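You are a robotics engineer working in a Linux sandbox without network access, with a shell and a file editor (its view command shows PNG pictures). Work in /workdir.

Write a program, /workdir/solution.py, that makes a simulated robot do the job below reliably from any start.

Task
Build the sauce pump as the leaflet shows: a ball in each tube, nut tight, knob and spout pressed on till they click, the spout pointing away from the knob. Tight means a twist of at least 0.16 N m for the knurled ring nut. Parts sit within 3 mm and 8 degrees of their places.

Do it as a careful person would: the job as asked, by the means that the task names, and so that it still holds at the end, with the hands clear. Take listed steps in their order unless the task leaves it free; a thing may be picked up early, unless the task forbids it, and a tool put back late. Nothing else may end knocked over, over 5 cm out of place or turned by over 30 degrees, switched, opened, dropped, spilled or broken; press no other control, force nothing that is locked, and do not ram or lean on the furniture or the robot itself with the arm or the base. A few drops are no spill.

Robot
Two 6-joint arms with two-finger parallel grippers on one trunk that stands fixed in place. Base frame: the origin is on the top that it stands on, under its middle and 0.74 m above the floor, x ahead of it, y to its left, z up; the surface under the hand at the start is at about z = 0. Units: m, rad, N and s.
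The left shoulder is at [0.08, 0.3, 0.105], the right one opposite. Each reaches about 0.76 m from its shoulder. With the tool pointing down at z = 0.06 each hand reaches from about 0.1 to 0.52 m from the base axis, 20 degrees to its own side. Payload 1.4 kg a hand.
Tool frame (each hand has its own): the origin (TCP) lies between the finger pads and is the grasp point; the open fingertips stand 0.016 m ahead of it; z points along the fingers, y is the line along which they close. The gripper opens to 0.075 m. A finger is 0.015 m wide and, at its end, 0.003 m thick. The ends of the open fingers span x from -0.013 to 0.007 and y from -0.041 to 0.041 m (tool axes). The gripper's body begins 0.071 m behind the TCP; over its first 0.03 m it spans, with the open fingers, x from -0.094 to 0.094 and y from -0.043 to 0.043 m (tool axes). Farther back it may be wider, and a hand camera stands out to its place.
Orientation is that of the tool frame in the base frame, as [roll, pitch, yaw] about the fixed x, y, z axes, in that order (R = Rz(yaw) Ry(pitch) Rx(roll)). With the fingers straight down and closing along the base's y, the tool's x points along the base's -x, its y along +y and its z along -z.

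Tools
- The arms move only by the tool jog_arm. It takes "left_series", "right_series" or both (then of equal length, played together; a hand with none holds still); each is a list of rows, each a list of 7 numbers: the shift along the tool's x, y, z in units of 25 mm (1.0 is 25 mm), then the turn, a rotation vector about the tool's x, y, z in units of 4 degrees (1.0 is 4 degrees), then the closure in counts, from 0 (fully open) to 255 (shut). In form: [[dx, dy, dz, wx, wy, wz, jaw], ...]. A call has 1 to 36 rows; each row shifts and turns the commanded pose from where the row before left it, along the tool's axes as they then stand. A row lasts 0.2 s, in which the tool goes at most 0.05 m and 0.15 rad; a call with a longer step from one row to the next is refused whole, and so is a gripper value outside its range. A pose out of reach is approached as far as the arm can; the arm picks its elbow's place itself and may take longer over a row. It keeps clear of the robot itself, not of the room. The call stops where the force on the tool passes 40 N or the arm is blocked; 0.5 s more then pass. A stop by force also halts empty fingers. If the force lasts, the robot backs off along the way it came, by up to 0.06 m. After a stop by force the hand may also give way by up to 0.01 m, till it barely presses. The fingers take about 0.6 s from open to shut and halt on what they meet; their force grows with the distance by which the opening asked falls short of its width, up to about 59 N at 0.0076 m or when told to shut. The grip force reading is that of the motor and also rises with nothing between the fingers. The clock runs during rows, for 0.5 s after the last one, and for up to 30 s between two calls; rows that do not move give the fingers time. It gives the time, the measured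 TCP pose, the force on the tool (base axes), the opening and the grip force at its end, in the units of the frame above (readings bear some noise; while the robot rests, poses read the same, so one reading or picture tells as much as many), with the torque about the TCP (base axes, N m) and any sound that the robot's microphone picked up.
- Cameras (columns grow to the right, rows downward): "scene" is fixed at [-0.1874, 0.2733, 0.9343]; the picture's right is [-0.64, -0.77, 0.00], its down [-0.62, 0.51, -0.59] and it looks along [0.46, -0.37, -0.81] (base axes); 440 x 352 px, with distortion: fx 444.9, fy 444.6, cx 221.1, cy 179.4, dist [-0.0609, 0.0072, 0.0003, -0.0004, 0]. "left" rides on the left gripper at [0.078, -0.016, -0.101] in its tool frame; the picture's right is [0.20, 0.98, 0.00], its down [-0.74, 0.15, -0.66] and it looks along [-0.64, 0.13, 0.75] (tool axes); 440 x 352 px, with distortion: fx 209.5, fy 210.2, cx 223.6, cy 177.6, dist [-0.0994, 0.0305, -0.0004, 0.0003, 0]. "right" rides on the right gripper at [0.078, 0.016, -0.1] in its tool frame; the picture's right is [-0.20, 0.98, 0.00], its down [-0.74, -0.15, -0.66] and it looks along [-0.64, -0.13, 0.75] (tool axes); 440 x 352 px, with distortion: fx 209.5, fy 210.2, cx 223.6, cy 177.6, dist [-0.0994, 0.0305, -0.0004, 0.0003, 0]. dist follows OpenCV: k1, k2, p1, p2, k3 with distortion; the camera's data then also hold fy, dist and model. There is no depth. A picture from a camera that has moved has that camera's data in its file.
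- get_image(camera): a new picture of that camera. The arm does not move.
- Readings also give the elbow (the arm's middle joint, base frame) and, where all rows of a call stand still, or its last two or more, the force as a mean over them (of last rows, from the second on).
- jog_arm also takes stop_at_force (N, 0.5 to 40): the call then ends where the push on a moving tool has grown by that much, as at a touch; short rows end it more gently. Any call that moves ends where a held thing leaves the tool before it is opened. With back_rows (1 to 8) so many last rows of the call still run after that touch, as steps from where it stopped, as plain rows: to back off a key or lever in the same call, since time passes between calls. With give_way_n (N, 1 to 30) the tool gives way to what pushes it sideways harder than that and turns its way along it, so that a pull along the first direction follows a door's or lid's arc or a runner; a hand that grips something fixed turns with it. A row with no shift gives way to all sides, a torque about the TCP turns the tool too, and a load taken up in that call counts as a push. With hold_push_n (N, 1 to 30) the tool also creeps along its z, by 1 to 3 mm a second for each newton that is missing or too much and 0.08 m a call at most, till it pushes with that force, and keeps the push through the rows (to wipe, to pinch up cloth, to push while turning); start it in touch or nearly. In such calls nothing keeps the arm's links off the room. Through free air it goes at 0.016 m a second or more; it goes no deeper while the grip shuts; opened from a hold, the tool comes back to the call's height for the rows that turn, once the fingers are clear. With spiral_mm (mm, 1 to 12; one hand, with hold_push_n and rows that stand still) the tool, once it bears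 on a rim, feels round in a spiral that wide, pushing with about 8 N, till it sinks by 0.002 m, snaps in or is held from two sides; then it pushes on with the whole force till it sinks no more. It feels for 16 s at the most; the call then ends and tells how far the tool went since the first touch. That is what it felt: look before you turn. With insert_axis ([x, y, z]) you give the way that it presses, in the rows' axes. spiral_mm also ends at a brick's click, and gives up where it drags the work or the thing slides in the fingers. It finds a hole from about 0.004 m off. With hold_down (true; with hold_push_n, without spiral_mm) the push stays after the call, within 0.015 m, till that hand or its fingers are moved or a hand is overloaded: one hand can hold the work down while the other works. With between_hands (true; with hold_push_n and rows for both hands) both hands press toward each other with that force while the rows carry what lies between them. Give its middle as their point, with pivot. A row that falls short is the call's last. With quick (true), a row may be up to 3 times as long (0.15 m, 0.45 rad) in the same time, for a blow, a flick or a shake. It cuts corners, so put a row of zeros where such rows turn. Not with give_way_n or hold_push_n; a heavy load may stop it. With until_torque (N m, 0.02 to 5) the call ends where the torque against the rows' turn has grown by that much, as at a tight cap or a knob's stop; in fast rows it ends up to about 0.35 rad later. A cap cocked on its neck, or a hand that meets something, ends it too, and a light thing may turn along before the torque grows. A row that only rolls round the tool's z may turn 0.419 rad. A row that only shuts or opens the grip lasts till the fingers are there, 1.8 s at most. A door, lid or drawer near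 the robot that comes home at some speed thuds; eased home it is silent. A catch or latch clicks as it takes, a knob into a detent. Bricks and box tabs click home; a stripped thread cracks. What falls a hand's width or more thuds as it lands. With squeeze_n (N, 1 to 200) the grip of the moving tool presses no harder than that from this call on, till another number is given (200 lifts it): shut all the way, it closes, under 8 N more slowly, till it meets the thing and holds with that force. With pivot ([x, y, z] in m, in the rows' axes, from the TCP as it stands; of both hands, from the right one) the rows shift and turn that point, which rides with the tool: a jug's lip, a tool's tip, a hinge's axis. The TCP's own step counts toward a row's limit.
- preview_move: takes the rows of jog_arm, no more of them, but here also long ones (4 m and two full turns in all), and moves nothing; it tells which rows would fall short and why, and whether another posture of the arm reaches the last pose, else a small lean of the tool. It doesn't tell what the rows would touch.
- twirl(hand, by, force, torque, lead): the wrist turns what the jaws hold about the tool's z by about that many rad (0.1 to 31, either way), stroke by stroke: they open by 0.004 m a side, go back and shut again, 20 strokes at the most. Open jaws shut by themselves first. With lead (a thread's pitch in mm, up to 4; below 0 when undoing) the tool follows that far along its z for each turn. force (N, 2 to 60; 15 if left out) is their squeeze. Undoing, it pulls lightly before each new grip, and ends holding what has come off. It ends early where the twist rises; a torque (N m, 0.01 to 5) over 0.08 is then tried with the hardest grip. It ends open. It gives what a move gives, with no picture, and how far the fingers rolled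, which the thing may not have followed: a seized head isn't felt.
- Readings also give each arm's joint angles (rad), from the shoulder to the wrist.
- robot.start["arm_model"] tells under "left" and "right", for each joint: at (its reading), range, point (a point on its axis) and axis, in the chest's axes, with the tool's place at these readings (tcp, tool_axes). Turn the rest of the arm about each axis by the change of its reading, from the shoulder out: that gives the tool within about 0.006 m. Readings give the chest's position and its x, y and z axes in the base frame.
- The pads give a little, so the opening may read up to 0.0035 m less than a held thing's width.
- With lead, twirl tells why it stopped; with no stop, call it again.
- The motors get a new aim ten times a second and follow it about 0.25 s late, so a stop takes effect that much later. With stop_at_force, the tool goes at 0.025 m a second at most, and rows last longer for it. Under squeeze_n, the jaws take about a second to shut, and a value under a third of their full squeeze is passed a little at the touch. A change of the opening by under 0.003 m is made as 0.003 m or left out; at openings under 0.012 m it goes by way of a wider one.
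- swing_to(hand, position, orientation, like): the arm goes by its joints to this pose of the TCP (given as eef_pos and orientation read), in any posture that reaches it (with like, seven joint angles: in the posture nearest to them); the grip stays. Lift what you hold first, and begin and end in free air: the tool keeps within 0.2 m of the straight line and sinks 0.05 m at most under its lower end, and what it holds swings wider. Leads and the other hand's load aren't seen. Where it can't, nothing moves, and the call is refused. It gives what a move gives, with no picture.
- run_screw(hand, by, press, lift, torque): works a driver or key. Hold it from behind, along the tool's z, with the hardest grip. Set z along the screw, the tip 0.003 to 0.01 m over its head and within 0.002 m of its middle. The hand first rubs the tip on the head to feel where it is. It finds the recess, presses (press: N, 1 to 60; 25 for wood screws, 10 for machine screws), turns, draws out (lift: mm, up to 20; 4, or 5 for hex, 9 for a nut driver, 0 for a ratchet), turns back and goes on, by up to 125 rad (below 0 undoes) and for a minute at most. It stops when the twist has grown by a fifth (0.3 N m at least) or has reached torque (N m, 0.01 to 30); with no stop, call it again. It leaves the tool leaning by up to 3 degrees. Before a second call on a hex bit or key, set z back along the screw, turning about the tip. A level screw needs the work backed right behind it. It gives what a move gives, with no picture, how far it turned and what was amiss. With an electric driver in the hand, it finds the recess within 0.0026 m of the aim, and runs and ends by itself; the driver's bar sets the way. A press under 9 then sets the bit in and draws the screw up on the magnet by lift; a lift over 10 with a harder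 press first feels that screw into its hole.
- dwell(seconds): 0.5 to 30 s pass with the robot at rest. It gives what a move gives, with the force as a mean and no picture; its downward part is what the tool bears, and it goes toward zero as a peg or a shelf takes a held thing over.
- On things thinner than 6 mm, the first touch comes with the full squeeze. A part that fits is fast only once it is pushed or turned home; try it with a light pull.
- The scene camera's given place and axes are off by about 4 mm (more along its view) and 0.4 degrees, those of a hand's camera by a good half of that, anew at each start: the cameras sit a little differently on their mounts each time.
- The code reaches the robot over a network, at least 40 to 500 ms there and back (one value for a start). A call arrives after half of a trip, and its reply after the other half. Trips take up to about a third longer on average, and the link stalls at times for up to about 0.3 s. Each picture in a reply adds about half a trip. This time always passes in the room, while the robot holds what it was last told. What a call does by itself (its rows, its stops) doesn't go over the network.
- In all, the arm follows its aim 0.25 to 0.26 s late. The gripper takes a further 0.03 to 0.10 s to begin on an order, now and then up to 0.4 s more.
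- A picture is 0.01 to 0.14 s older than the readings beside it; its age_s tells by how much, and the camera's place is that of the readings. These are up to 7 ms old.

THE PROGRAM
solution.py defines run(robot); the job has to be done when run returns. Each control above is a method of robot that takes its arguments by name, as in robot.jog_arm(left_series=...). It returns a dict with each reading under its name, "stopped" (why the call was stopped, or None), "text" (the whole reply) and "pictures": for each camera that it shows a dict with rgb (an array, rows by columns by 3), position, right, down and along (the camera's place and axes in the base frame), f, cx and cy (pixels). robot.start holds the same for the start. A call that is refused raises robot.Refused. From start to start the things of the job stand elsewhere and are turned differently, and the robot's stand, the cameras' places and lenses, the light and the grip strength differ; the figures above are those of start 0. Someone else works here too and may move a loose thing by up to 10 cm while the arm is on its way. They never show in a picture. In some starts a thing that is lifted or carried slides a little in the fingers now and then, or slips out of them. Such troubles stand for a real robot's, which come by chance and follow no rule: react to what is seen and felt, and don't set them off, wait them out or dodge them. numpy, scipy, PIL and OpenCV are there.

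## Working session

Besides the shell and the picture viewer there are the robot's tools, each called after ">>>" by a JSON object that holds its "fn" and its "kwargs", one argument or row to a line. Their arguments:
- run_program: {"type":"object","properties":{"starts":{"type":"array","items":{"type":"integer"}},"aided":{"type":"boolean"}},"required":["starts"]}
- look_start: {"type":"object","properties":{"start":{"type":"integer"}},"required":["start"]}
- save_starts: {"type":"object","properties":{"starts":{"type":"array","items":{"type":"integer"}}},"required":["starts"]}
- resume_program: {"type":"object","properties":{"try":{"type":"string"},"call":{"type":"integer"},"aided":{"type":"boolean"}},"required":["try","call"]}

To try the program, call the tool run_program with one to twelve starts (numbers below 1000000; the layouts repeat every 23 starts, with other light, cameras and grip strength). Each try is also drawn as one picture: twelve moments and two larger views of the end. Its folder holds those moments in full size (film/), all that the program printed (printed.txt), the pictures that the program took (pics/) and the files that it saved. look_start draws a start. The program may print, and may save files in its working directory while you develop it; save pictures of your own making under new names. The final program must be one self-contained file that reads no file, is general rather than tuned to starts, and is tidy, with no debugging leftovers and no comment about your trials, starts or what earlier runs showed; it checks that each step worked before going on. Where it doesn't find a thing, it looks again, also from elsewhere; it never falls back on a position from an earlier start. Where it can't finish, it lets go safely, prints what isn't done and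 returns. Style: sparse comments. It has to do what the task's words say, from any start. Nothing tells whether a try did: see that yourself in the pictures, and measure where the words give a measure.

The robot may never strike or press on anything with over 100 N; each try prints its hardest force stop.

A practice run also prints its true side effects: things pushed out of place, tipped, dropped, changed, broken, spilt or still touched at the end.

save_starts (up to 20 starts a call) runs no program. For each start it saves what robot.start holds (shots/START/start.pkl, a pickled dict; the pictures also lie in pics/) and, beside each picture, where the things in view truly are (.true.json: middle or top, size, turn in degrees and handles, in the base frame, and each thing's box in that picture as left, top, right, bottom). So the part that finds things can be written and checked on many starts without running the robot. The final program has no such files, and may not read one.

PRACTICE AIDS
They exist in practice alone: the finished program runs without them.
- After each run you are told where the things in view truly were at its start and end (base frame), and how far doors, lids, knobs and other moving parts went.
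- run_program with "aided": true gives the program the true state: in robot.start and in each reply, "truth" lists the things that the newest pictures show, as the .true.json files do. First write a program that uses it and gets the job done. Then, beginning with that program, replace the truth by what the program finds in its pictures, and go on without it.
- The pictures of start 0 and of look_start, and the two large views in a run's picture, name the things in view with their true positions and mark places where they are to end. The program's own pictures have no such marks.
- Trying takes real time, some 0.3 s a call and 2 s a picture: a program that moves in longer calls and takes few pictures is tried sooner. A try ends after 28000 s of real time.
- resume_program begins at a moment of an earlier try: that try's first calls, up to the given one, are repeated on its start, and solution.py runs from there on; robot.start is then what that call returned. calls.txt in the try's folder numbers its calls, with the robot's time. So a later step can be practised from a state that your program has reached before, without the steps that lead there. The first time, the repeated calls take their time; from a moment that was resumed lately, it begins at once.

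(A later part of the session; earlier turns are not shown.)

>>> {"fn": "run_program", "kwargs": {
  "starts": [312,315,214,304,306,310,335,338,343,331,324,325],
  "aided": true
}}

```text
start 312: the program ran to its end; ended at 1013 s after 369 calls; force stops 0; side effects: none; picture: runs/041_start312/film.png
truly, at the start (base frame, m): sauce crock middle [0.259, -0.068, 0.055], turned 48.0 degrees; pump body middle [0.246, 0.116, 0.065], turned -135.0 degrees; valve ball middle [0.246, -0.431, 0.007], turned 173.0 degrees; valve ball middle [0.481, -0.466, 0.017], turned 49.0 degrees; pump spring middle [0.165, -0.326, 0.025], turned 124.0 degrees; plunger middle [0.335, 0.052, 0.058], turned -67.0 degrees; pump lid middle [0.321, 0.278, 0.009], turned 111.0 degrees; portion collar middle [0.278, -0.392, 0.013], turned -119.0 degrees; portion collar middle [0.332, -0.513, 0.007], turned -47.0 degrees; knurled ring nut middle [0.12, 0.073, 0.012], turned 26.0 degrees; pump knob middle [0.254, -0.263, 0.016], turned -108.0 degrees; pump spout middle [0.381, -0.2, 0.013], turned -41.0 degrees; parts board middle [0.392, -0.4, 0.014], turned -46.0 degrees; leaflet middle [0.637, -0.023, 0.133], turned -75.0 degrees
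truly, at the end (base frame, m): sauce crock middle [0.259, -0.068, 0.055], turned 48.0 degrees; pump body middle [0.26, -0.067, 0.073], turned -131.0 degrees; valve ball middle [0.481, -0.466, 0.017], turned 49.0 degrees; pump spring middle [0.165, -0.326, 0.025], turned 124.0 degrees; plunger middle [0.335, 0.052, 0.058], turned -67.0 degrees; pump lid middle [0.321, 0.278, 0.009], turned 111.0 degrees; portion collar middle [0.25, -0.05, 0.035], turned 120.0 degrees; portion collar middle [0.332, -0.513, 0.007], turned -47.0 degrees; knurled ring nut middle [0.12, 0.073, 0.012], turned 26.0 degrees; pump knob middle [0.254, -0.263, 0.016], turned -108.0 degrees; pump spout middle [0.381, -0.2, 0.013], turned -41.0 degrees; parts board middle [0.393, -0.399, 0.014], turned -46.0 degrees
failed ball in the small tube
cpu 303 calls 369 ['2:ball has moved', '3:knob has moved', '3:ball is not in its tube', '3:collar is not to be found', '3:collar is not to be found', '3:collar is not to be found', '3:collar is not to be found', '3:collar is not to be found']

start 315: the program ran to its end; ended at 2192 s after 884 calls; force stops 0; side effects: none; picture: runs/041_start315/film.png
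truly, at the start (base frame, m): sauce crock middle [0.18, -0.136, 0.055], turned -93.0 degrees; pump body middle [0.261, 0.0, 0.065], turned -68.0 degrees; valve ball middle [0.395, -0.156, 0.007], turned -17.0 degrees; valve ball middle [0.396, -0.392, 0.017], turned -165.0 degrees; pump spring middle [0.227, -0.397, 0.025], turned 118.0 degrees; plunger middle [0.357, 0.025, 0.058], turned -86.0 degrees; pump lid middle [0.383, 0.189, 0.009], turned 32.0 degrees; portion collar middle [0.365, -0.608, 0.012], turned -59.0 degrees; portion collar middle [0.538, -0.354, 0.007], turned 106.0 degrees; knurled ring nut middle [0.21, 0.127, 0.012], turned 69.0 degrees; pump knob middle [0.314, -0.207, 0.016], turned 76.0 degrees; pump spout middle [0.478, -0.457, 0.015], turned -88.0 degrees; parts board middle [0.411, -0.464, 0.014], turned -71.0 degrees; leaflet middle [0.637, -0.093, 0.133], turned -75.0 degrees
truly, at the end (base frame, m): sauce crock middle [0.18, -0.136, 0.055], turned -93.0 degrees; pump body middle [0.18, -0.136, 0.073], turned 86.0 degrees; plunger middle [0.178, -0.167, 0.148], turned -66.0 degrees; pump lid middle [0.18, -0.137, 0.119], turned 86.0 degrees; portion collar middle [0.178, -0.167, 0.166], turned -128.0 degrees; portion collar middle [0.178, -0.167, 0.153], turned -151.0 degrees; knurled ring nut middle [0.178, -0.167, 0.134], turned 42.0 degrees; pump knob middle [0.178, -0.167, 0.209], turned 101.0 degrees; pump spout middle [0.185, -0.07, 0.158], turned 85.0 degrees; parts board middle [0.411, -0.464, 0.014], turned -71.0 degrees
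cpu 253 calls 884 ['3:knob has moved', '9:spout has moved', '10:e is no room to grip the collar', '10:collar is not in its place', '10:collar has moved', '13:left arm stopped in row 5 (left hand): t', '13:spout is not quite where it was', '13:spout is not quite where it was']

start 214: the program ran to its end; ended at 1374 s after 675 calls; force stops 0; side effects: none; picture: runs/041_start214/film.png
truly, at the start (base frame, m): sauce crock middle [0.305, -0.122, 0.055], turned -137.0 degrees; pump body middle [0.187, 0.049, 0.065], turned -167.0 degrees; valve ball middle [0.418, -0.252, 0.007], turned -105.0 degrees; pump spring middle [0.357, -0.5, 0.035], turned 177.0 degrees; plunger middle [0.276, 0.119, 0.058], turned -106.0 degrees; pump lid middle [0.405, 0.232, 0.009], turned -70.0 degrees; portion collar middle [0.168, -0.147, 0.007], turned -99.0 degrees; portion collar middle [0.406, -0.475, 0.012], turned 43.0 degrees; knurled ring nut middle [0.135, 0.129, 0.012], turned 134.0 degrees; pump knob middle [0.46, -0.177, 0.016], turned -92.0 degrees; pump spout middle [0.231, -0.324, 0.013], turned -16.0 degrees; parts board middle [0.342, -0.378, 0.014], turned -98.0 degrees; leaflet middle [0.637, -0.023, 0.133], turned -75.0 degrees
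truly, at the end (base frame, m): sauce crock middle [0.305, -0.122, 0.055], turned -137.0 degrees; pump body middle [0.303, -0.123, 0.073], turned -138.0 degrees; plunger middle [0.327, -0.102, 0.148], turned -134.0 degrees; pump lid middle [0.305, -0.123, 0.119], turned -136.0 degrees; portion collar middle [0.327, -0.102, 0.153], turned -47.0 degrees; portion collar middle [0.327, -0.103, 0.166], turned 81.0 degrees; knurled ring nut middle [0.326, -0.102, 0.134], turned 85.0 degrees; pump knob middle [0.327, -0.102, 0.209], turned -99.0 degrees; pump spout middle [0.255, -0.168, 0.158], turned -137.0 degrees; parts board middle [0.339, -0.378, 0.014], turned -96.0 degrees
cpu 157 calls 675 ['2:plunger has moved']

start 304: the program ran to its end; ended at 1378 s after 647 calls; force stops 0; side effects: none; picture: runs/041_start304/film.png
truly, at the start (base frame, m): sauce crock middle [0.354, -0.182, 0.055], turned -60.0 degrees; pump body middle [0.248, -0.062, 0.065], turned 158.0 degrees; valve ball middle [0.591, -0.389, 0.007], turned 95.0 degrees; valve ball middle [0.325, -0.5, 0.007], turned 72.0 degrees; pump spring middle [0.187, -0.192, 0.025], turned -61.0 degrees; plunger middle [0.321, 0.018, 0.058], turned -72.0 degrees; pump lid middle [0.413, 0.22, 0.009], turned -171.0 degrees; portion collar middle [0.584, -0.51, 0.007], turned 66.0 degrees; portion collar middle [0.292, -0.325, 0.007], turned 13.0 degrees; knurled ring nut middle [0.247, 0.181, 0.012], turned -52.0 degrees; pump knob middle [0.528, -0.307, 0.016], turned -62.0 degrees; pump spout middle [0.402, -0.625, 0.013], turned -87.0 degrees; parts board middle [0.435, -0.455, 0.014], turned -85.0 degrees
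truly, at the end (base frame, m): sauce crock middle [0.354, -0.182, 0.055], turned -60.0 degrees; pump body middle [0.353, -0.18, 0.073], turned 118.0 degrees; plunger middle [0.368, -0.207, 0.148], turned -112.0 degrees; pump lid middle [0.354, -0.181, 0.119], turned 120.0 degrees; portion collar middle [0.368, -0.207, 0.166], turned 103.0 degrees; portion collar middle [0.368, -0.207, 0.153], turned 60.0 degrees; knurled ring nut middle [0.368, -0.207, 0.134], turned -103.0 degrees; pump knob middle [0.368, -0.207, 0.209], turned -62.0 degrees; pump spout middle [0.322, -0.122, 0.158], turned 119.0 degrees; parts board middle [0.435, -0.454, 0.014], turned -85.0 degrees
cpu 158 calls 647 ['2:fingers missed the ball', '4:spring has moved', '13:right hand meets something']

start 306: the program ran to its end; ended at 1739 s after 740 calls; force stops 0; side effects: none; picture: runs/041_start306/film.png
truly, at the start (base frame, m): sauce crock middle [0.305, -0.122, 0.055], turned -137.0 degrees; pump body middle [0.187, 0.049, 0.065], turned -167.0 degrees; valve ball middle [0.418, -0.252, 0.007], turned -105.0 degrees; pump spring middle [0.357, -0.5, 0.035], turned 177.0 degrees; plunger middle [0.276, 0.119, 0.058], turned -106.0 degrees; pump lid middle [0.405, 0.232, 0.009], turned -70.0 degrees; portion collar middle [0.168, -0.147, 0.007], turned -99.0 degrees; portion collar middle [0.406, -0.475, 0.012], turned 43.0 degrees; knurled ring nut middle [0.135, 0.129, 0.012], turned 134.0 degrees; pump knob middle [0.46, -0.177, 0.016], turned -92.0 degrees; pump spout middle [0.231, -0.324, 0.013], turned -16.0 degrees; parts board middle [0.342, -0.378, 0.014], turned -98.0 degrees; leaflet middle [0.637, -0.023, 0.133], turned -75.0 degrees
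truly, at the end (base frame, m): sauce crock middle [0.305, -0.122, 0.055], turned -137.0 degrees; pump body middle [0.303, -0.123, 0.073], turned -139.0 degrees; plunger middle [0.326, -0.103, 0.148], turned -143.0 degrees; pump lid middle [0.304, -0.122, 0.119], turned -138.0 degrees; portion collar middle [0.326, -0.103, 0.153], turned 45.0 degrees; portion collar middle [0.326, -0.103, 0.166], turned 86.0 degrees; knurled ring nut middle [0.326, -0.103, 0.134], turned 92.0 degrees; pump knob middle [0.326, -0.103, 0.209], turned -94.0 degrees; pump spout middle [0.254, -0.167, 0.158], turned -138.0 degrees; parts board middle [0.341, -0.377, 0.014], turned -95.0 degrees
cpu 147 calls 740 ['6:nut has moved']

start 310: the program ran to its end; ended at 1441 s after 731 calls; force stops 0; side effects: none; picture: runs/041_start310/film.png
truly, at the start (base frame, m): sauce crock middle [0.306, -0.118, 0.055], turned 134.0 degrees; pump body middle [0.135, -0.007, 0.065], turned -31.0 degrees; valve ball middle [0.199, -0.123, 0.007], turned 164.0 degrees; valve ball middle [0.454, -0.286, 0.017], turned -130.0 degrees; pump spring middle [0.372, -0.503, 0.025], turned -125.0 degrees; plunger middle [0.295, 0.098, 0.058], turned -52.0 degrees; pump lid middle [0.297, 0.295, 0.009], turned -152.0 degrees; portion collar middle [0.595, -0.306, 0.007], turned 127.0 degrees; knurled ring nut middle [0.204, 0.098, 0.012], turned 25.0 degrees; pump knob middle [0.294, -0.281, 0.016], turned 62.0 degrees; pump spout middle [0.213, -0.366, 0.013], turned -177.0 degrees; parts board middle [0.492, -0.383, 0.014], turned -57.0 degrees; leaflet middle [0.637, -0.03, 0.133], turned -73.0 degrees
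truly, at the end (base frame, m): sauce crock middle [0.306, -0.118, 0.055], turned 133.0 degrees; pump body middle [0.307, -0.12, 0.073], turned -49.0 degrees; plunger middle [0.286, -0.097, 0.148], turned -65.0 degrees; pump lid middle [0.305, -0.12, 0.119], turned -48.0 degrees; portion collar middle [0.285, -0.097, 0.166], turned 171.0 degrees; portion collar middle [0.286, -0.097, 0.153], turned -39.0 degrees; knurled ring nut middle [0.286, -0.096, 0.134], turned -12.0 degrees; pump knob middle [0.286, -0.097, 0.209], turned 115.0 degrees; pump spout middle [0.35, -0.169, 0.158], turned -48.0 degrees; parts board middle [0.492, -0.383, 0.014], turned -57.0 degrees
cpu 146 calls 731 ['3:fingers missed the ball']

start 335: the program ran to its end; ended at 1608 s after 778 calls; force stops 0; side effects: none; picture: runs/041_start335/film.png
truly, at the start (base frame, m): sauce crock middle [0.259, -0.068, 0.055], turned 48.0 degrees; pump body middle [0.246, 0.116, 0.065], turned -135.0 degrees; valve ball middle [0.246, -0.431, 0.007], turned 173.0 degrees; valve ball middle [0.481, -0.466, 0.017], turned 49.0 degrees; pump spring middle [0.165, -0.326, 0.025], turned 124.0 degrees; plunger middle [0.335, 0.052, 0.058], turned -67.0 degrees; pump lid middle [0.321, 0.278, 0.009], turned 111.0 degrees; portion collar middle [0.278, -0.392, 0.013], turned -119.0 degrees; portion collar middle [0.332, -0.513, 0.007], turned -47.0 degrees; knurled ring nut middle [0.12, 0.073, 0.012], turned 26.0 degrees; pump knob middle [0.254, -0.263, 0.016], turned -108.0 degrees; pump spout middle [0.381, -0.2, 0.013], turned -41.0 degrees; parts board middle [0.392, -0.4, 0.014], turned -46.0 degrees; leaflet middle [0.637, -0.023, 0.133], turned -75.0 degrees
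truly, at the end (base frame, m): sauce crock middle [0.259, -0.068, 0.055], turned 48.0 degrees; pump body middle [0.258, -0.069, 0.073], turned -134.0 degrees; plunger middle [0.28, -0.047, 0.148], turned -58.0 degrees; pump lid middle [0.26, -0.069, 0.119], turned -134.0 degrees; portion collar middle [0.28, -0.047, 0.166], turned 20.0 degrees; portion collar middle [0.28, -0.047, 0.153], turned 42.0 degrees; knurled ring nut middle [0.279, -0.047, 0.134], turned -10.0 degrees; pump knob middle [0.28, -0.047, 0.209], turned -146.0 degrees; pump spout middle [0.212, -0.117, 0.158], turned -135.0 degrees; parts board middle [0.392, -0.399, 0.014], turned -46.0 degrees
cpu 185 calls 778 ['4:collar has moved', '6:lid has moved', '6:left arm stopped in row 19 (left hand): ']

start 338: the program ran to its end; ended at 2187 s after 909 calls; force stops 1, the hardest at 40 N; side effects: none; picture: runs/041_start338/film.png
truly, at the start (base frame, m): sauce crock middle [0.18, -0.136, 0.055], turned -93.0 degrees; pump body middle [0.261, 0.0, 0.065], turned -68.0 degrees; valve ball middle [0.395, -0.156, 0.007], turned -17.0 degrees; valve ball middle [0.396, -0.392, 0.017], turned -165.0 degrees; pump spring middle [0.227, -0.397, 0.025], turned 118.0 degrees; plunger middle [0.357, 0.025, 0.058], turned -86.0 degrees; pump lid middle [0.383, 0.189, 0.009], turned 32.0 degrees; portion collar middle [0.538, -0.354, 0.007], turned 106.0 degrees; knurled ring nut middle [0.21, 0.127, 0.012], turned 69.0 degrees; pump knob middle [0.314, -0.207, 0.016], turned 76.0 degrees; pump spout middle [0.478, -0.457, 0.015], turned -88.0 degrees; parts board middle [0.411, -0.464, 0.014], turned -71.0 degrees; leaflet middle [0.637, -0.093, 0.133], turned -75.0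 degrees
truly, at the end (base frame, m): sauce crock middle [0.18, -0.136, 0.055], turned -93.0 degrees; pump body middle [0.18, -0.136, 0.073], turned 86.0 degrees; plunger middle [0.178, -0.167, 0.148], turned -51.0 degrees; pump lid middle [0.181, -0.136, 0.119], turned 86.0 degrees; portion collar middle [0.178, -0.167, 0.153], turned -180.0 degrees; portion collar middle [0.178, -0.168, 0.166], turned -171.0 degrees; knurled ring nut middle [0.178, -0.167, 0.134], turned 39.0 degrees; pump knob middle [0.178, -0.167, 0.209], turned 101.0 degrees; pump spout middle [0.185, -0.07, 0.158], turned 86.0 degrees; parts board middle [0.412, -0.464, 0.014], turned -71.0 degrees
cpu 271 calls 909 ['1:body has moved', '1:body has moved', '1:body has moved', '5:plunger has moved', '9:e is no room to grip the collar', '9:right arm stopped in row 5 (right hand):', '9:e is no room to grip the collar', '9:collar has moved']

start 343: the program ran to its end; ended at 1761 s after 916 calls; force stops 0; side effects: none; picture: runs/041_start343/film.png
truly, at the start (base frame, m): sauce crock middle [0.276, -0.091, 0.055], turned -135.0 degrees; pump body middle [0.212, 0.139, 0.065], turned -37.0 degrees; valve ball middle [0.573, -0.282, 0.007], turned -23.0 degrees; valve ball middle [0.367, -0.524, 0.007], turned 88.0 degrees; pump spring middle [0.234, 0.023, 0.025], turned -145.0 degrees; plunger middle [0.287, 0.048, 0.058], turned -53.0 degrees; pump lid middle [0.358, 0.229, 0.009], turned 122.0 degrees; portion collar middle [0.297, -0.344, 0.007], turned 171.0 degrees; portion collar middle [0.401, -0.455, 0.013], turned -18.0 degrees; knurled ring nut middle [0.122, -0.007, 0.012], turned 160.0 degrees; pump knob middle [0.312, -0.245, 0.016], turned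 -21.0 degrees; pump spout middle [0.398, -0.363, 0.03], turned 151.0 degrees; parts board middle [0.449, -0.375, 0.014], turned -66.0 degrees; leaflet middle [0.637, -0.023, 0.133], turned -75.0 degrees
truly, at the end (base frame, m): sauce crock middle [0.276, -0.091, 0.055], turned -136.0 degrees; pump body middle [0.275, -0.091, 0.073], turned 42.0 degrees; valve ball middle [0.252, -0.113, 0.031], turned 127.0 degrees; plunger middle [0.252, -0.112, 0.148], turned -57.0 degrees; pump lid middle [0.275, -0.092, 0.119], turned 43.0 degrees; portion collar middle [0.252, -0.112, 0.153], turned 155.0 degrees; portion collar middle [0.252, -0.112, 0.166], turned 133.0 degrees; knurled ring nut middle [0.252, -0.112, 0.134], turned 99.0 degrees; pump knob middle [0.252, -0.112, 0.209], turned 43.0 degrees; pump spout middle [0.324, -0.047, 0.158], turned 43.0 degrees; parts board middle [0.45, -0.374, 0.014], turned -66.0 degrees
cpu 151 calls 916 ['7:right arm fell short', '9:collar has moved', '10:right arm does not reach']

start 331: the program ran to its end; ended at 1125 s after 602 calls; force stops 0; side effects: none; picture: runs/041_start331/film.png
truly, at the start (base frame, m): sauce crock middle [0.23, -0.119, 0.055], turned 179.0 degrees; pump body middle [0.212, 0.102, 0.065], turned -42.0 degrees; valve ball middle [0.331, -0.209, 0.007], turned 50.0 degrees; valve ball middle [0.401, -0.096, 0.007], turned -127.0 degrees; pump spring middle [0.528, -0.407, 0.035], turned 147.0 degrees; plunger middle [0.324, 0.109, 0.058], turned -70.0 degrees; pump lid middle [0.357, 0.253, 0.009], turned -158.0 degrees; portion collar middle [0.382, -0.165, 0.007], turned 112.0 degrees; portion collar middle [0.289, -0.476, 0.007], turned 70.0 degrees;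 knurled ring nut middle [0.149, 0.007, 0.012], turned -75.0 degrees; pump knob middle [0.498, -0.201, 0.016], turned -57.0 degrees; pump spout middle [0.454, -0.305, 0.03], turned -15.0 degrees; parts board middle [0.437, -0.359, 0.014], turned -68.0 degrees; leaflet middle [0.637, -0.023, 0.133], turned -75.0 degrees
truly, at the end (base frame, m): sauce crock middle [0.23, -0.119, 0.055], turned 178.0 degrees; pump body middle [0.229, -0.119, 0.073], turned -4.0 degrees; plunger middle [0.199, -0.117, 0.148], turned -64.0 degrees; pump lid middle [0.229, -0.119, 0.119], turned -2.0 degrees; portion collar middle [0.199, -0.118, 0.166], turned 124.0 degrees; portion collar middle [0.199, -0.117, 0.153], turned 161.0 degrees; knurled ring nut middle [0.198, -0.117, 0.134], turned -82.0 degrees; pump knob middle [0.199, -0.117, 0.209], turned -27.0 degrees; pump spout middle [0.295, -0.123, 0.158], turned -3.0 degrees; parts board middle [0.437, -0.359, 0.014], turned -68.0 degrees
cpu 164 calls 602 ['6:lid has moved']

start 324: the program ran to its end; ended at 2948 s after 1378 calls; force stops 0; side effects: none; picture: runs/041_start324/film.png
truly, at the start (base frame, m): sauce crock middle [0.491, 0.14, 0.055], turned -137.0 degrees; pump body middle [0.688, 0.406, 0.065], turned -103.0 degrees; valve ball middle [0.346, 0.283, 0.007], turned 72.0 degrees; pump spring middle [0.158, 0.259, 0.025], turned -152.0 degrees; plunger middle [0.639, 0.244, 0.058], turned 164.0 degrees; pump lid middle [0.824, 0.197, 0.009], turned 120.0 degrees; portion collar middle [0.325, -0.044, 0.007], turned -8.0 degrees; portion collar middle [0.375, 0.214, 0.007], turned 76.0 degrees; knurled ring nut middle [0.486, 0.305, 0.012], turned -125.0 degrees; pump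 knob middle [0.368, 0.011, 0.016], turned -135.0 degrees; pump spout middle [0.245, 0.311, 0.013], turned -150.0 degrees; parts board middle [0.217, 0.067, 0.014], turned -158.0 degrees; leaflet middle [0.543, -0.142, 0.133], turned -165.0 degrees
truly, at the end (base frame, m): sauce crock middle [0.491, 0.14, 0.055], turned -137.0 degrees; pump body middle [0.49, 0.14, 0.073], turned 40.0 degrees; plunger middle [0.467, 0.119, 0.148], turned 138.0 degrees; pump lid middle [0.49, 0.139, 0.119], turned 42.0 degrees; portion collar middle [0.467, 0.119, 0.166], turned -116.0 degrees; portion collar middle [0.467, 0.12, 0.153], turned 92.0 degrees; knurled ring nut middle [0.467, 0.12, 0.134], turned -149.0 degrees; pump knob middle [0.4, 0.452, 0.016], turned 114.0 degrees; pump spout middle [0.245, 0.311, 0.013], turned -150.0 degrees; leaflet middle [0.544, -0.144, 0.133], turned -165.0 degrees; parts board middle [0.217, 0.067, 0.014], turned -158.0 degrees
failed knob on
cpu 230 calls 1378 ['6:left arm does not reach', '6:left arm does not reach', '10:knob has moved', '10:knob has moved', '11:knob is not in its place', '11:knob does not come into a good grip', '11:left hand meets something', '11:left hand meets something']

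start 325: the program ran to its end; ended at 1156 s after 629 calls; force stops 0; side effects: none; picture: runs/041_start325/film.png
truly, at the start (base frame, m): sauce crock middle [0.32, -0.086, 0.055], turned -69.0 degrees; pump body middle [0.187, 0.0, 0.065], turned -154.0 degrees; valve ball middle [0.382, -0.311, 0.017], turned -142.0 degrees; pump spring middle [0.51, -0.461, 0.025], turned -92.0 degrees; plunger middle [0.365, 0.1, 0.058], turned -94.0 degrees; pump lid middle [0.387, 0.268, 0.009], turned -149.0 degrees; portion collar middle [0.467, -0.436, 0.017], turned -119.0 degrees; portion collar middle [0.463, -0.201, 0.007], turned -155.0 degrees; knurled ring nut middle [0.238, 0.136, 0.012], turned 45.0 degrees; pump knob middle [0.527, -0.237, 0.016], turned -50.0 degrees; pump spout middle [0.296, -0.361, 0.025], turned 159.0 degrees; parts board middle [0.393, -0.361, 0.014], turned -78.0 degrees; leaflet middle [0.637, -0.023, 0.133], turned -75.0 degrees
truly, at the end (base frame, m): sauce crock middle [0.32, -0.086, 0.055], turned -69.0 degrees; pump body middle [0.319, -0.085, 0.073], turned 112.0 degrees; plunger middle [0.332, -0.114, 0.148], turned -101.0 degrees; pump lid middle [0.319, -0.087, 0.119], turned 111.0 degrees; portion collar middle [0.332, -0.114, 0.153], turned -5.0 degrees; portion collar middle [0.332, -0.114, 0.166], turned -144.0 degrees; knurled ring nut middle [0.331, -0.114, 0.134], turned 20.0 degrees; pump knob middle [0.332, -0.114, 0.209], turned -15.0 degrees; pump spout middle [0.295, -0.024, 0.158], turned 112.0 degrees; parts board middle [0.393, -0.361, 0.014], turned -78.0 degrees
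cpu 122 calls 629 []
```

```bash
cd /workdir; ls; wc -l src/*.py; ls runs | tail -20
```

```text
build.sh
dev
mk.sh
pics
runs
shots
solution.py
src
start0
v
   119 src/10_geometry.py
   101 src/20_shapes.py
   138 src/30_parts.py
   272 src/40_arm.py
   275 src/50_view.py
   209 src/60_belief.py
   164 src/70_room.py
   429 src/80_find.py
   542 src/85_hands.py
   393 src/90_job.py
  2642 total
038_start315
038_start316
038_start317
038_start318
038_start319
038_start320
038_start321
038_start322
041_start214
041_start304
041_start306
041_start310
041_start312
041_start315
041_start324
041_start325
041_start331
041_start335
041_start338
041_start343
```

```bash
cd /workdir; cat dev/lg.sh; dev/lg.sh runs/041_start312 | cut -c1-220 | head -150
```

```text
#!/bin/bash
# lg.sh run [from-pattern] [width]
awk -v p="${2:-STEP 1}" '$0~p{f=1} f' /workdir/runs/$1/dev.txt | sed -E 's/ +/ /g; s/ = None//; s/\[ /[/g; s/ \]/]/g' | cut -d' ' -f2,5- | cut -c1-${3:-150}awk: fatal: cannot open file `/workdir/runs/runs/041_start312/dev.txt' for reading: No such file or directory
```

```bash
cd /workdir; cat src/10_geometry.py src/20_shapes.py src/30_parts.py
```

```text
"""Builds the sauce pump.

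The hand cameras fit the outlines of the parts. One Kalman filter holds the parts' places together with the
errors of the arms, so every picture also calibrates the arm that took it. Lengths are in m, shapes in mm.
"""
import contextlib
import functools
import itertools

import cv2
import numpy as np
from scipy.linalg import block_diag
from scipy.sparse.csgraph import dijkstra
from scipy.spatial import ConvexHull, cKDTree
from scipy.spatial.transform import Rotation

cv2.setNumThreads(1)
RANDOM = np.random.default_rng(0)
UP = np.array([0.0, 0.0, 1.0])


class Trouble(Exception):
    """A step went wrong in a way that a new attempt may mend."""


class Spoilt(Trouble):
    """A step went wrong for good."""


# ---------------------------------------------------------------- geometry

def size(v):
    return np.sqrt((np.asarray(v) ** 2).sum(-1))


def unit(v):
    return v / np.maximum(size(v), 1e-12)[..., None]


def pose(p=(0, 0, 0), R=np.eye(3)):
    p, R = np.asarray(p, float), np.asarray(R, float)
    T = np.zeros(np.broadcast_shapes(p.shape[:-1], R.shape[:-2]) + (4, 4))
    T[..., :3, :3], T[..., :3, 3], T[..., 3, 3] = R, p, 1
    return T


def shift(x=0.0, y=0.0, z=0.0):
    return pose(np.stack(np.broadcast_arrays(x, y, z), -1))


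def about(axis, angle):
    T = np.zeros(np.shape(angle) + (4, 4))
    i, j = (axis + 1) % 3, (axis + 2) % 3
    T[..., axis, axis] = T[..., 3, 3] = 1
    T[..., i, i] = T[..., j, j] = np.cos(angle)
    T[..., j, i] = np.sin(angle)
    T[..., i, j] = -T[..., j, i]
    return T


def inv(T):
    R = np.swapaxes(T[..., :3, :3], -1, -2)
    return pose(-(R @ T[..., :3, 3:])[..., 0], R)


def put(T, P):
    """Points P (one, or rows of them) carried by the poses T."""
    if np.ndim(P) == 1:
        return T[..., :3, :3] @ P + T[..., :3, 3]
    return P @ np.swapaxes(T[..., :3, :3], -1, -2) + T[..., None, :3, 3]


def rotation(v):
    return Rotation.from_rotvec(np.reshape(v, (-1, 3))).as_matrix().reshape(np.shape(v) + (3,))


def nudge(T, x):
    """T shifted by x[:3] and turned about its own origin by x[3:]."""
    return pose(T[..., :3, 3] + x[..., :3], rotation(x[..., 3:]) @ T[..., :3, :3])


def gap(A, B):
    """The nudge that takes A to B."""
    R = B[..., :3, :3] @ np.swapaxes(A[..., :3, :3], -1, -2)
    turn = Rotation.from_matrix(R.reshape(-1, 3, 3)).as_rotvec().reshape(R.shape[:-1])
    return np.concatenate([B[..., :3, 3] - A[..., :3, 3], turn], -1)


def lever(r):
    """Takes a nudge about one point to the same motion about a point r farther on."""
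    G = np.eye(6)
    G[:3, 3:] = np.cross(np.eye(3), r).T
    return G


def grid(*axes):
    return np.stack(np.meshgrid(*axes, indexing="ij"), -1).reshape(-1, len(axes))


def all_round(n):
    return np.arange(n) * 2 * np.pi / n


def globe(n):
    z, a = np.linspace(1, -1, 2 * n + 1)[1::2], np.arange(n) * np.pi * (3 - np.sqrt(5))
    return np.c_[np.sqrt(1 - z * z) * np.cos(a), np.sqrt(1 - z * z) * np.sin(a), z]


def yaw(T):
    return np.arctan2(T[..., 1, 0], T[..., 0, 0])


def lean(T):
    return np.arccos(np.clip(T[..., 2, 2], -1, 1))


DIRECTIONS = globe(110)


# ---------------------------------------------------------------- shapes

def circle(r, z, x=0.0, y=0.0, n=32):
    return np.c_[x + r * np.cos(all_round(n)), y + r * np.sin(all_round(n)), np.full(n, z)]


def lathe(profile, x=0.0, y=0.0, n=32):
    return np.array([circle(max(r, 1e-3), z, x, y, n) for r, z in profile])


def rounded(hx, hy, r, z):
    a = np.concatenate([np.linspace(k, k + 1, 6) for k in range(4)]) * np.pi / 2
    sx, sy = np.repeat([1, -1, -1, 1], 6), np.repeat([1, 1, -1, -1], 6)
    return np.c_[sx * (hx - r) + r * np.cos(a), sy * (hy - r) + r * np.sin(a), np.full(24, z)]


def capped(rings):
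    ends = [ring.mean(0) + (ring - ring.mean(0)) * 1e-4 for ring in (rings[0], rings[-1])]
    return np.array([ends[0], *rings, ends[1]])


def block(lo, hi):
    ring = np.array([[hi[0], hi[1]], [lo[0], hi[1]], [lo[0], lo[1]], [hi[0], lo[1]]], float)
    return capped([np.c_[ring, np.full(4, z)] for z in (lo[2], hi[2])])


def pipe(path, r, n=16):
    """Rings round a path that lies in the x-z plane."""
    leg = unit(np.diff(path, axis=0))
    along = unit(np.vstack([leg[:1], leg[:-1] + leg[1:], leg[-1:]]))
    ring = circle(r, 0, n=n)
    return np.array([[x, 0, z] + np.outer(ring[:, 0], [tz, 0, -tx]) + np.outer(ring[:, 1], [0, 1, 0])
                     for (x, z), (tx, tz) in zip(path, along)])


def bent(corners, fillets):
    corners, t = np.array(corners, float), np.linspace(0, 1, 5)[:, None]
    bends = [(1 - t) ** 2 * (b + unit(a - b) * k) + 2 * t * (1 - t) * b + t * t * (b + unit(c - b) * k)
             for a, b, c, k in zip(corners, corners[1:], corners[2:], fillets)]
    return np.vstack([corners[:1], *bends, corners[-1:]])


def spread(a, b, step):
    """For each line from a to b, points about a step apart, and the line that each belongs to."""
    count = np.maximum(np.round(size(b - a) / step), 1).astype(int)
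    i = np.repeat(np.arange(len(a)), count)
    part = (np.arange(len(i)) - np.repeat(np.cumsum(count) - count, count) + 0.5) / count[i]
    return a[i] + (b - a)[i] * part[:, None], i, (size(b - a) / count)[i]


def thinned(P, step):
    return P[np.unique(np.round(P / step).astype(int), axis=0, return_index=True)[1]]


class Shape:
    """Skins stretched over rings, with the edges that a camera can see of them."""

    def __init__(self, skins, layer="fine", step=2.5):
        self.layer, lines, faces = layer, [], []
        for g in skins:
            h = np.roll(g, -1, 1)
            n = unit(np.cross(h[1:] - g[:-1], g[1:] - h[:-1]))
            wide = size(h - g) > 0.05
            lines.append([v[wide[1:-1]] for v in (g[1:-1], h[1:-1], n[:-1], n[1:])])
            lines.append([v[wide[1:] & wide[:-1]] for v in (g[:-1], g[1:], n, np.roll(n, 1, 1))])
            faces += [np.stack(t, 2).reshape(-1, 3, 3) for t in ((g[:-1], h[:-1], h[1:]), (g[:-1], h[1:], g[1:]))]
        a, b, n1, n2 = (np.vstack(v) for v in zip(*lines))
        folded = (n1 * n2).sum(1) < 0.99999
        a, b, n1, n2 = a[folded], b[folded], n1[folded], n2[folded]
        self.P, i, self.length = spread(a / 1000, b / 1000, step / 1000)
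        self.tangent, self.n1, self.n2 = unit(b - a)[i], n1[i], n2[i]
        self.sharp = ((self.n1 * self.n2).sum(1) < 0.8) & (layer != "filled")
        faces = np.vstack(faces) / 1000
        n = np.cross(faces[:, 1] - faces[:, 0], faces[:, 2] - faces[:, 0])
        self.faces, self.normals, self.areas = (v[size(n) > 1e-7] for v in (faces, unit(n), size(n) / 2))
        self.middle = (self.P.min(0) + self.P.max(0)) / 2
        self.radius = size(self.P - self.middle).max()

    def surface(self, n):
        """Points strewn evenly over the shape, with their normals."""
        i = RANDOM.choice(len(self.faces), n, p=self.areas / self.areas.sum())
        return (RANDOM.dirichlet(np.ones(3), n)[..., None] * self.faces[i]).sum(1), self.normals[i]

    def hides(self, eye, P, slack=0.0015):
        """Which of the points P the shape hides from the eye, all in the shape's frame."""
        rays = P - eye
        far = size(rays)
        near = size(np.cross(rays, self.middle - eye)) < self.radius * far
        hidden = np.zeros(len(P), bool)
        if near.any():
            faces = self.faces[((eye - self.faces[:, 0]) * self.normals).sum(1) > 1e-5] - eye
            w = np.linalg.inv(faces).transpose(2, 0, 1).astype(np.float32) @ rays[near].T.astype(np.float32)
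            hidden[near] = ((w.min(0) >= 0) & (w.sum(0) > 1 + slack / far[near])).any(0)
        return hidden

    def edges(self, eye):
        front1, front2 = (((eye - self.P) * n).sum(1) > 0 for n in (self.n1, self.n2))
        i = np.flatnonzero((front1 != front2) | (self.sharp & front1))
        return i[~self.hides(eye, self.P[i])]


# ---------------------------------------------------------------- the parts

BIG_TUBE, SMALL_TUBE, TUBE_TOP = -0.0309, 0.0343, 0.130
CROCK_TOP, CROCK_FLOOR, LID_HOLES = 0.110, 0.008, (-0.030, 0.035)
SPOUT_TIP = np.array([0.073, 0, 0.047])
PEGS = np.array([(-90, 35, 9.3, 27), (-25, 35, 10.5, 27), (-95, -40, 6, 16), (-45, -40, 6, 16), (15, -40, 5, 17),
                 (80, -40, 5, 17)])


def crock_skins():
    profile = ((2, 0), (0, 2), (0, 108.2), (0.7, 109.4), (2, 110), (3.9, 110), (5.2, 109.4), (5.9, 108.2), (5.9, 6))
    return [np.array([rounded(75 - i, 50 - i, 15 - i, z) for i, z in profile])]


def body_skins():
    big, small = BIG_TUBE * 1000, SMALL_TUBE * 1000
    a, b = np.linspace(1.525, 2 * np.pi - 1.525, 18), np.linspace(-1.525, 1.525, 14)
    foot = np.c_[np.r_[big + 20 * np.cos(a), small + 17 * np.cos(b)], np.r_[20 * np.sin(a), 17 * np.sin(b)]]
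    return [capped([np.c_[foot, np.full(32, z)] for z in (0, 15)]),
            lathe([(18, 15), (18, 130), (14.8, 130), (14.8, 15)], big),
            lathe([(10.9, 15), (10.9, 130), (7.8, 130), (7.8, 15)], small)]


def lid_skins():
    return [block((-76, -51, 0), (76, 51, 2)), block((-40, 48.6, 2), (40, 51, 17)),
            block((-40, -51, 2), (40, -48.6, 17)),
            lathe([(20, 2), (19, 2), (19, 0)], -30), lathe([(13.2, 2), (12.2, 2), (12.2, 0)], 35)]


def spout_skins():
    path = bent([(0, 36.6), (0, 61.2), (57.5, 69.2), (69.9, 50.8)], (13.2, 9.5))
    tip = path[-1] + unit(path[-1] - path[-2]) * 9.8
    return [lathe([(11.2, 8), (12.4, 0), (15, 0), (15, 29.8), (5.4, 36.6), (5.4, 36.7)]), pipe(path, 5.4),
            capped(pipe(np.array([path[-1], tip]), 6))]


def leaflet_skins():
    return [put(shift(0, -96, 4.7) @ about(0, np.radians(60)), block((-210, 0, -3), (210, 301.4, 0)))]


def board_skins():
    pegs = [lathe([(r, 10), (r, z), (0, z)], x, y, 16) for x, y, r, z in PEGS]
    return [block((-125, -70, 0), (125, 70, 10))] + pegs


class Kind:
    """What is known of a sort of part. Its origin is at its foot and its z points up when it stands.

    rests: the ways it may lie, as (axis, degrees about it, spread in rad). turning: the holds to turn or press it by.
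    least: the share of its outline that a picture has to confirm.
    """

    def __init__(self, name, skins, colour, rests, holds=(), turning=(), mass=0.01, squeeze=0, lathed=False, flips=False,
                 least=0.3, layer="fine"):
        self.name, self.colour, self.holds, self.turning = name, colour, holds, turning
        self.mass, self.squeeze, self.lathed, self.flips, self.least = mass, squeeze, lathed, flips, least
        self.shape = Shape(skins, layer)
        self.rests = np.array([about(axis, np.radians(angle)) for axis, angle, _ in rests])
        self.wobble = np.array([rest[2] for rest in rests])
        step = float(np.clip(self.shape.radius / 20, 0.002, 0.01))
        strewn = self.shape.surface(int(4 * self.shape.areas.sum() / step ** 2))[0]
        self.points = np.vstack([thinned(self.shape.P, 0.002), thinned(strewn, step)])
        self.hull = thinned(self.points, max(0.008, self.shape.radius / 8))
        self.corners = self.points[np.unique((self.points @ DIRECTIONS.T).argmax(0))]

    @functools.cache
    def aspect(self, direction):
        """Samples as seen from a direction: edges, points a little along them, the surface and a halo round it."""
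        shape = self.shape
        eye = shape.middle + DIRECTIONS[direction] * (0.3 + shape.radius)
        i, face = RANDOM.permutation(shape.edges(eye)), shape.surface(300)[0]
        halo = shape.P[np.resize(i, 400)]
        halo = halo + unit(np.cross(halo - eye, RANDOM.normal(size=(400, 3)))) * (0.004 + 0.06 * shape.radius)
        beside = [~shape.hides(eye, 2 * (halo + k * (shape.P[np.resize(i, 400)] - halo)) - eye) for k in (0, 0.7)]
        groups = (shape.P[i], shape.P[i] + shape.tangent[i] * 0.001, face[~shape.hides(eye, face)], halo[np.all(beside, 0)])
        return np.float32([np.resize(group, (48, 3)) for group in groups])


class Hold:
    """A place to grip: the fingers close across the z of its frame, or only along its y if it is flat.

    They may reach `below` under its origin; `deepest` is how far up the pads it may come, and `aside` how far off
    the tool's axis. A weak hold only does for moving a thing about on the table.
    """

    def __init__(self, frame, width, below, deepest=0.0, cost=0.0, flat=False, weak=False, aside=2.0):
        self.frame, self.cost, self.flat, self.weak = pose(frame[:3, 3] / 1000, frame[:3, :3]), cost, flat, weak
        self.width, self.below, self.deepest, self.aside = np.array([width, below, deepest, aside]) / 1000


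STANDING, LYING, LEANING, HEAD_DOWN = (0, 0, 0), (0, 90, 0.1), (0, 40, 0.15), (0, 180, 0)
CROCK = Kind("crock", crock_skins(), "tan", [STANDING])
BOARD = Kind("board", board_skins(), "tan", [STANDING], least=0.45)
LEAFLET = Kind("leaflet", leaflet_skins(), "white", [STANDING], least=0.7)
BODY = Kind("body", body_skins(), "steel", [STANDING, LYING, (0, -90, 0.1)], mass=0.38, squeeze=200,
            holds=[Hold(shift(x, 0, z), width, 30, cost=(x > 0) / 2 + (z < 118))
                   for x, width in ((-30.9, 36), (34.3, 21.8)) for z in (118, 70)])
LID = Kind("lid", lid_skins(), "steel", [STANDING], mass=0.14, squeeze=200,
           holds=[Hold(shift(x, y, 11), 2.4, 7.5, cost=abs(x) / 50, flat=True) for x in (-15, 0, 15) for y in (-49.8, 49.8)])
SPOUT = Kind("spout", spout_skins(), "steel", [(0, 105, 0.15), (0, -105, 0.15), (1, 42, 0.1)], mass=0.06, squeeze=200,
             holds=[Hold(shift(z=17), 30, 17, 2), Hold(shift(z=46), 10.8, 99, 4, 2, weak=True),
                    *(Hold(shift(x, 0, 61.2 + 0.14 * x) @ about(1, 1.43), 10.8, 99, 4, x / 13, weak=True) for x in (20, 40))],
             turning=[Hold(shift(9, 0, 56), 10.8, 16, flat=True),
                      Hold(shift(17, 0, 63.6) @ about(1, -0.14), 10.8, 16, 5, 1.5, flat=True)], least=0.25)
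SPRING = Kind("spring", [lathe([(0, 0), (12.5, 0), (12.5, 50), (0, 50)])], "steel", [STANDING, LYING], lathed=True,
              flips=True, squeeze=25, least=0.25, layer="filled", holds=[Hold(shift(z=40), 26, 12, 2)])
BALL = Kind("ball", [lathe([(0, 0)] + [(5.6 * np.sin(t), 7 - 5.6 * np.cos(t)) for t in np.linspace(0.6, np.pi, 11)], n=24)],
            "mirror", [STANDING], lathed=True, squeeze=20, least=0.25, layer="matte",
            holds=[Hold(shift(z=6.4), 12.8, 6.4), Hold(shift(z=6.4), 12.8, 6.4, cost=3, aside=-2.6)])
PLUNGER = Kind("plunger", [lathe([(0, 0), (14.1, 0), (14.1, 15.5), (6, 15.5), (6, 113.5), (4.5, 115), (0, 115)])],
               "steel", [STANDING, LYING], lathed=True, mass=0.08, squeeze=200,
               holds=[Hold(shift(z=102), 12, 30), Hold(shift(z=85), 12, 10, cost=0.5)])
NUT = Kind("nut", [lathe([(0, 0), (23.9, 0), (23.9, 22.2), (22.1, 24), (6.4, 24), (6.4, 14)])], "steel", [STANDING],
           lathed=True, mass=0.1, squeeze=40, holds=[Hold(shift(z=13), 47.8, 12)], turning=[Hold(shift(z=25), 47.8, 24)])
COLLAR = Kind("collar", [lathe([(7.1, 6.5), (7.1, 0), (12.8, 0), (12.8, 13), (7.1, 13), (7.1, 6.5)])], "white",
              [STANDING, LEANING, LYING], lathed=True, flips=True, squeeze=20,
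              holds=[Hold(shift(z=7.5), 25.6, 6.5), *(Hold(shift(z=7.5), 25.6, 10, cost=1.5, aside=x) for x in (2, -2.6))])
KNOB = Kind("knob", [lathe([(0, 0), (11.2, 0), (11.2, 15), (20.2, 17), (20.2, 25), (15.6, 32), (0, 32)])], "red",
            [STANDING, (0, 60, 0.2), HEAD_DOWN], lathed=True, squeeze=200, holds=[Hold(shift(z=21), 40.4, 18, 2)],
            turning=[Hold(shift(z=21), 40.4, 18)])


class Thing:
    """A part in the room. While a hand holds it, T is its pose in the tool frame."""

    def __init__(self, kind, T):
        self.kind, self.T, self.hand = kind, T, None
        self.missed_in = None  # the first view that showed its place empty
        self.blind_spots = []  # where a camera has wrongly missed it

    def where(self):
        return self.T if self.hand is None else self.hand.tool() @ self.T

    def miss(self, view):
        if not any(size(view.T[:3, 3] - eye) < 0.06 for eye in self.blind_spots):
            self.missed_in = self.missed_in or view
```

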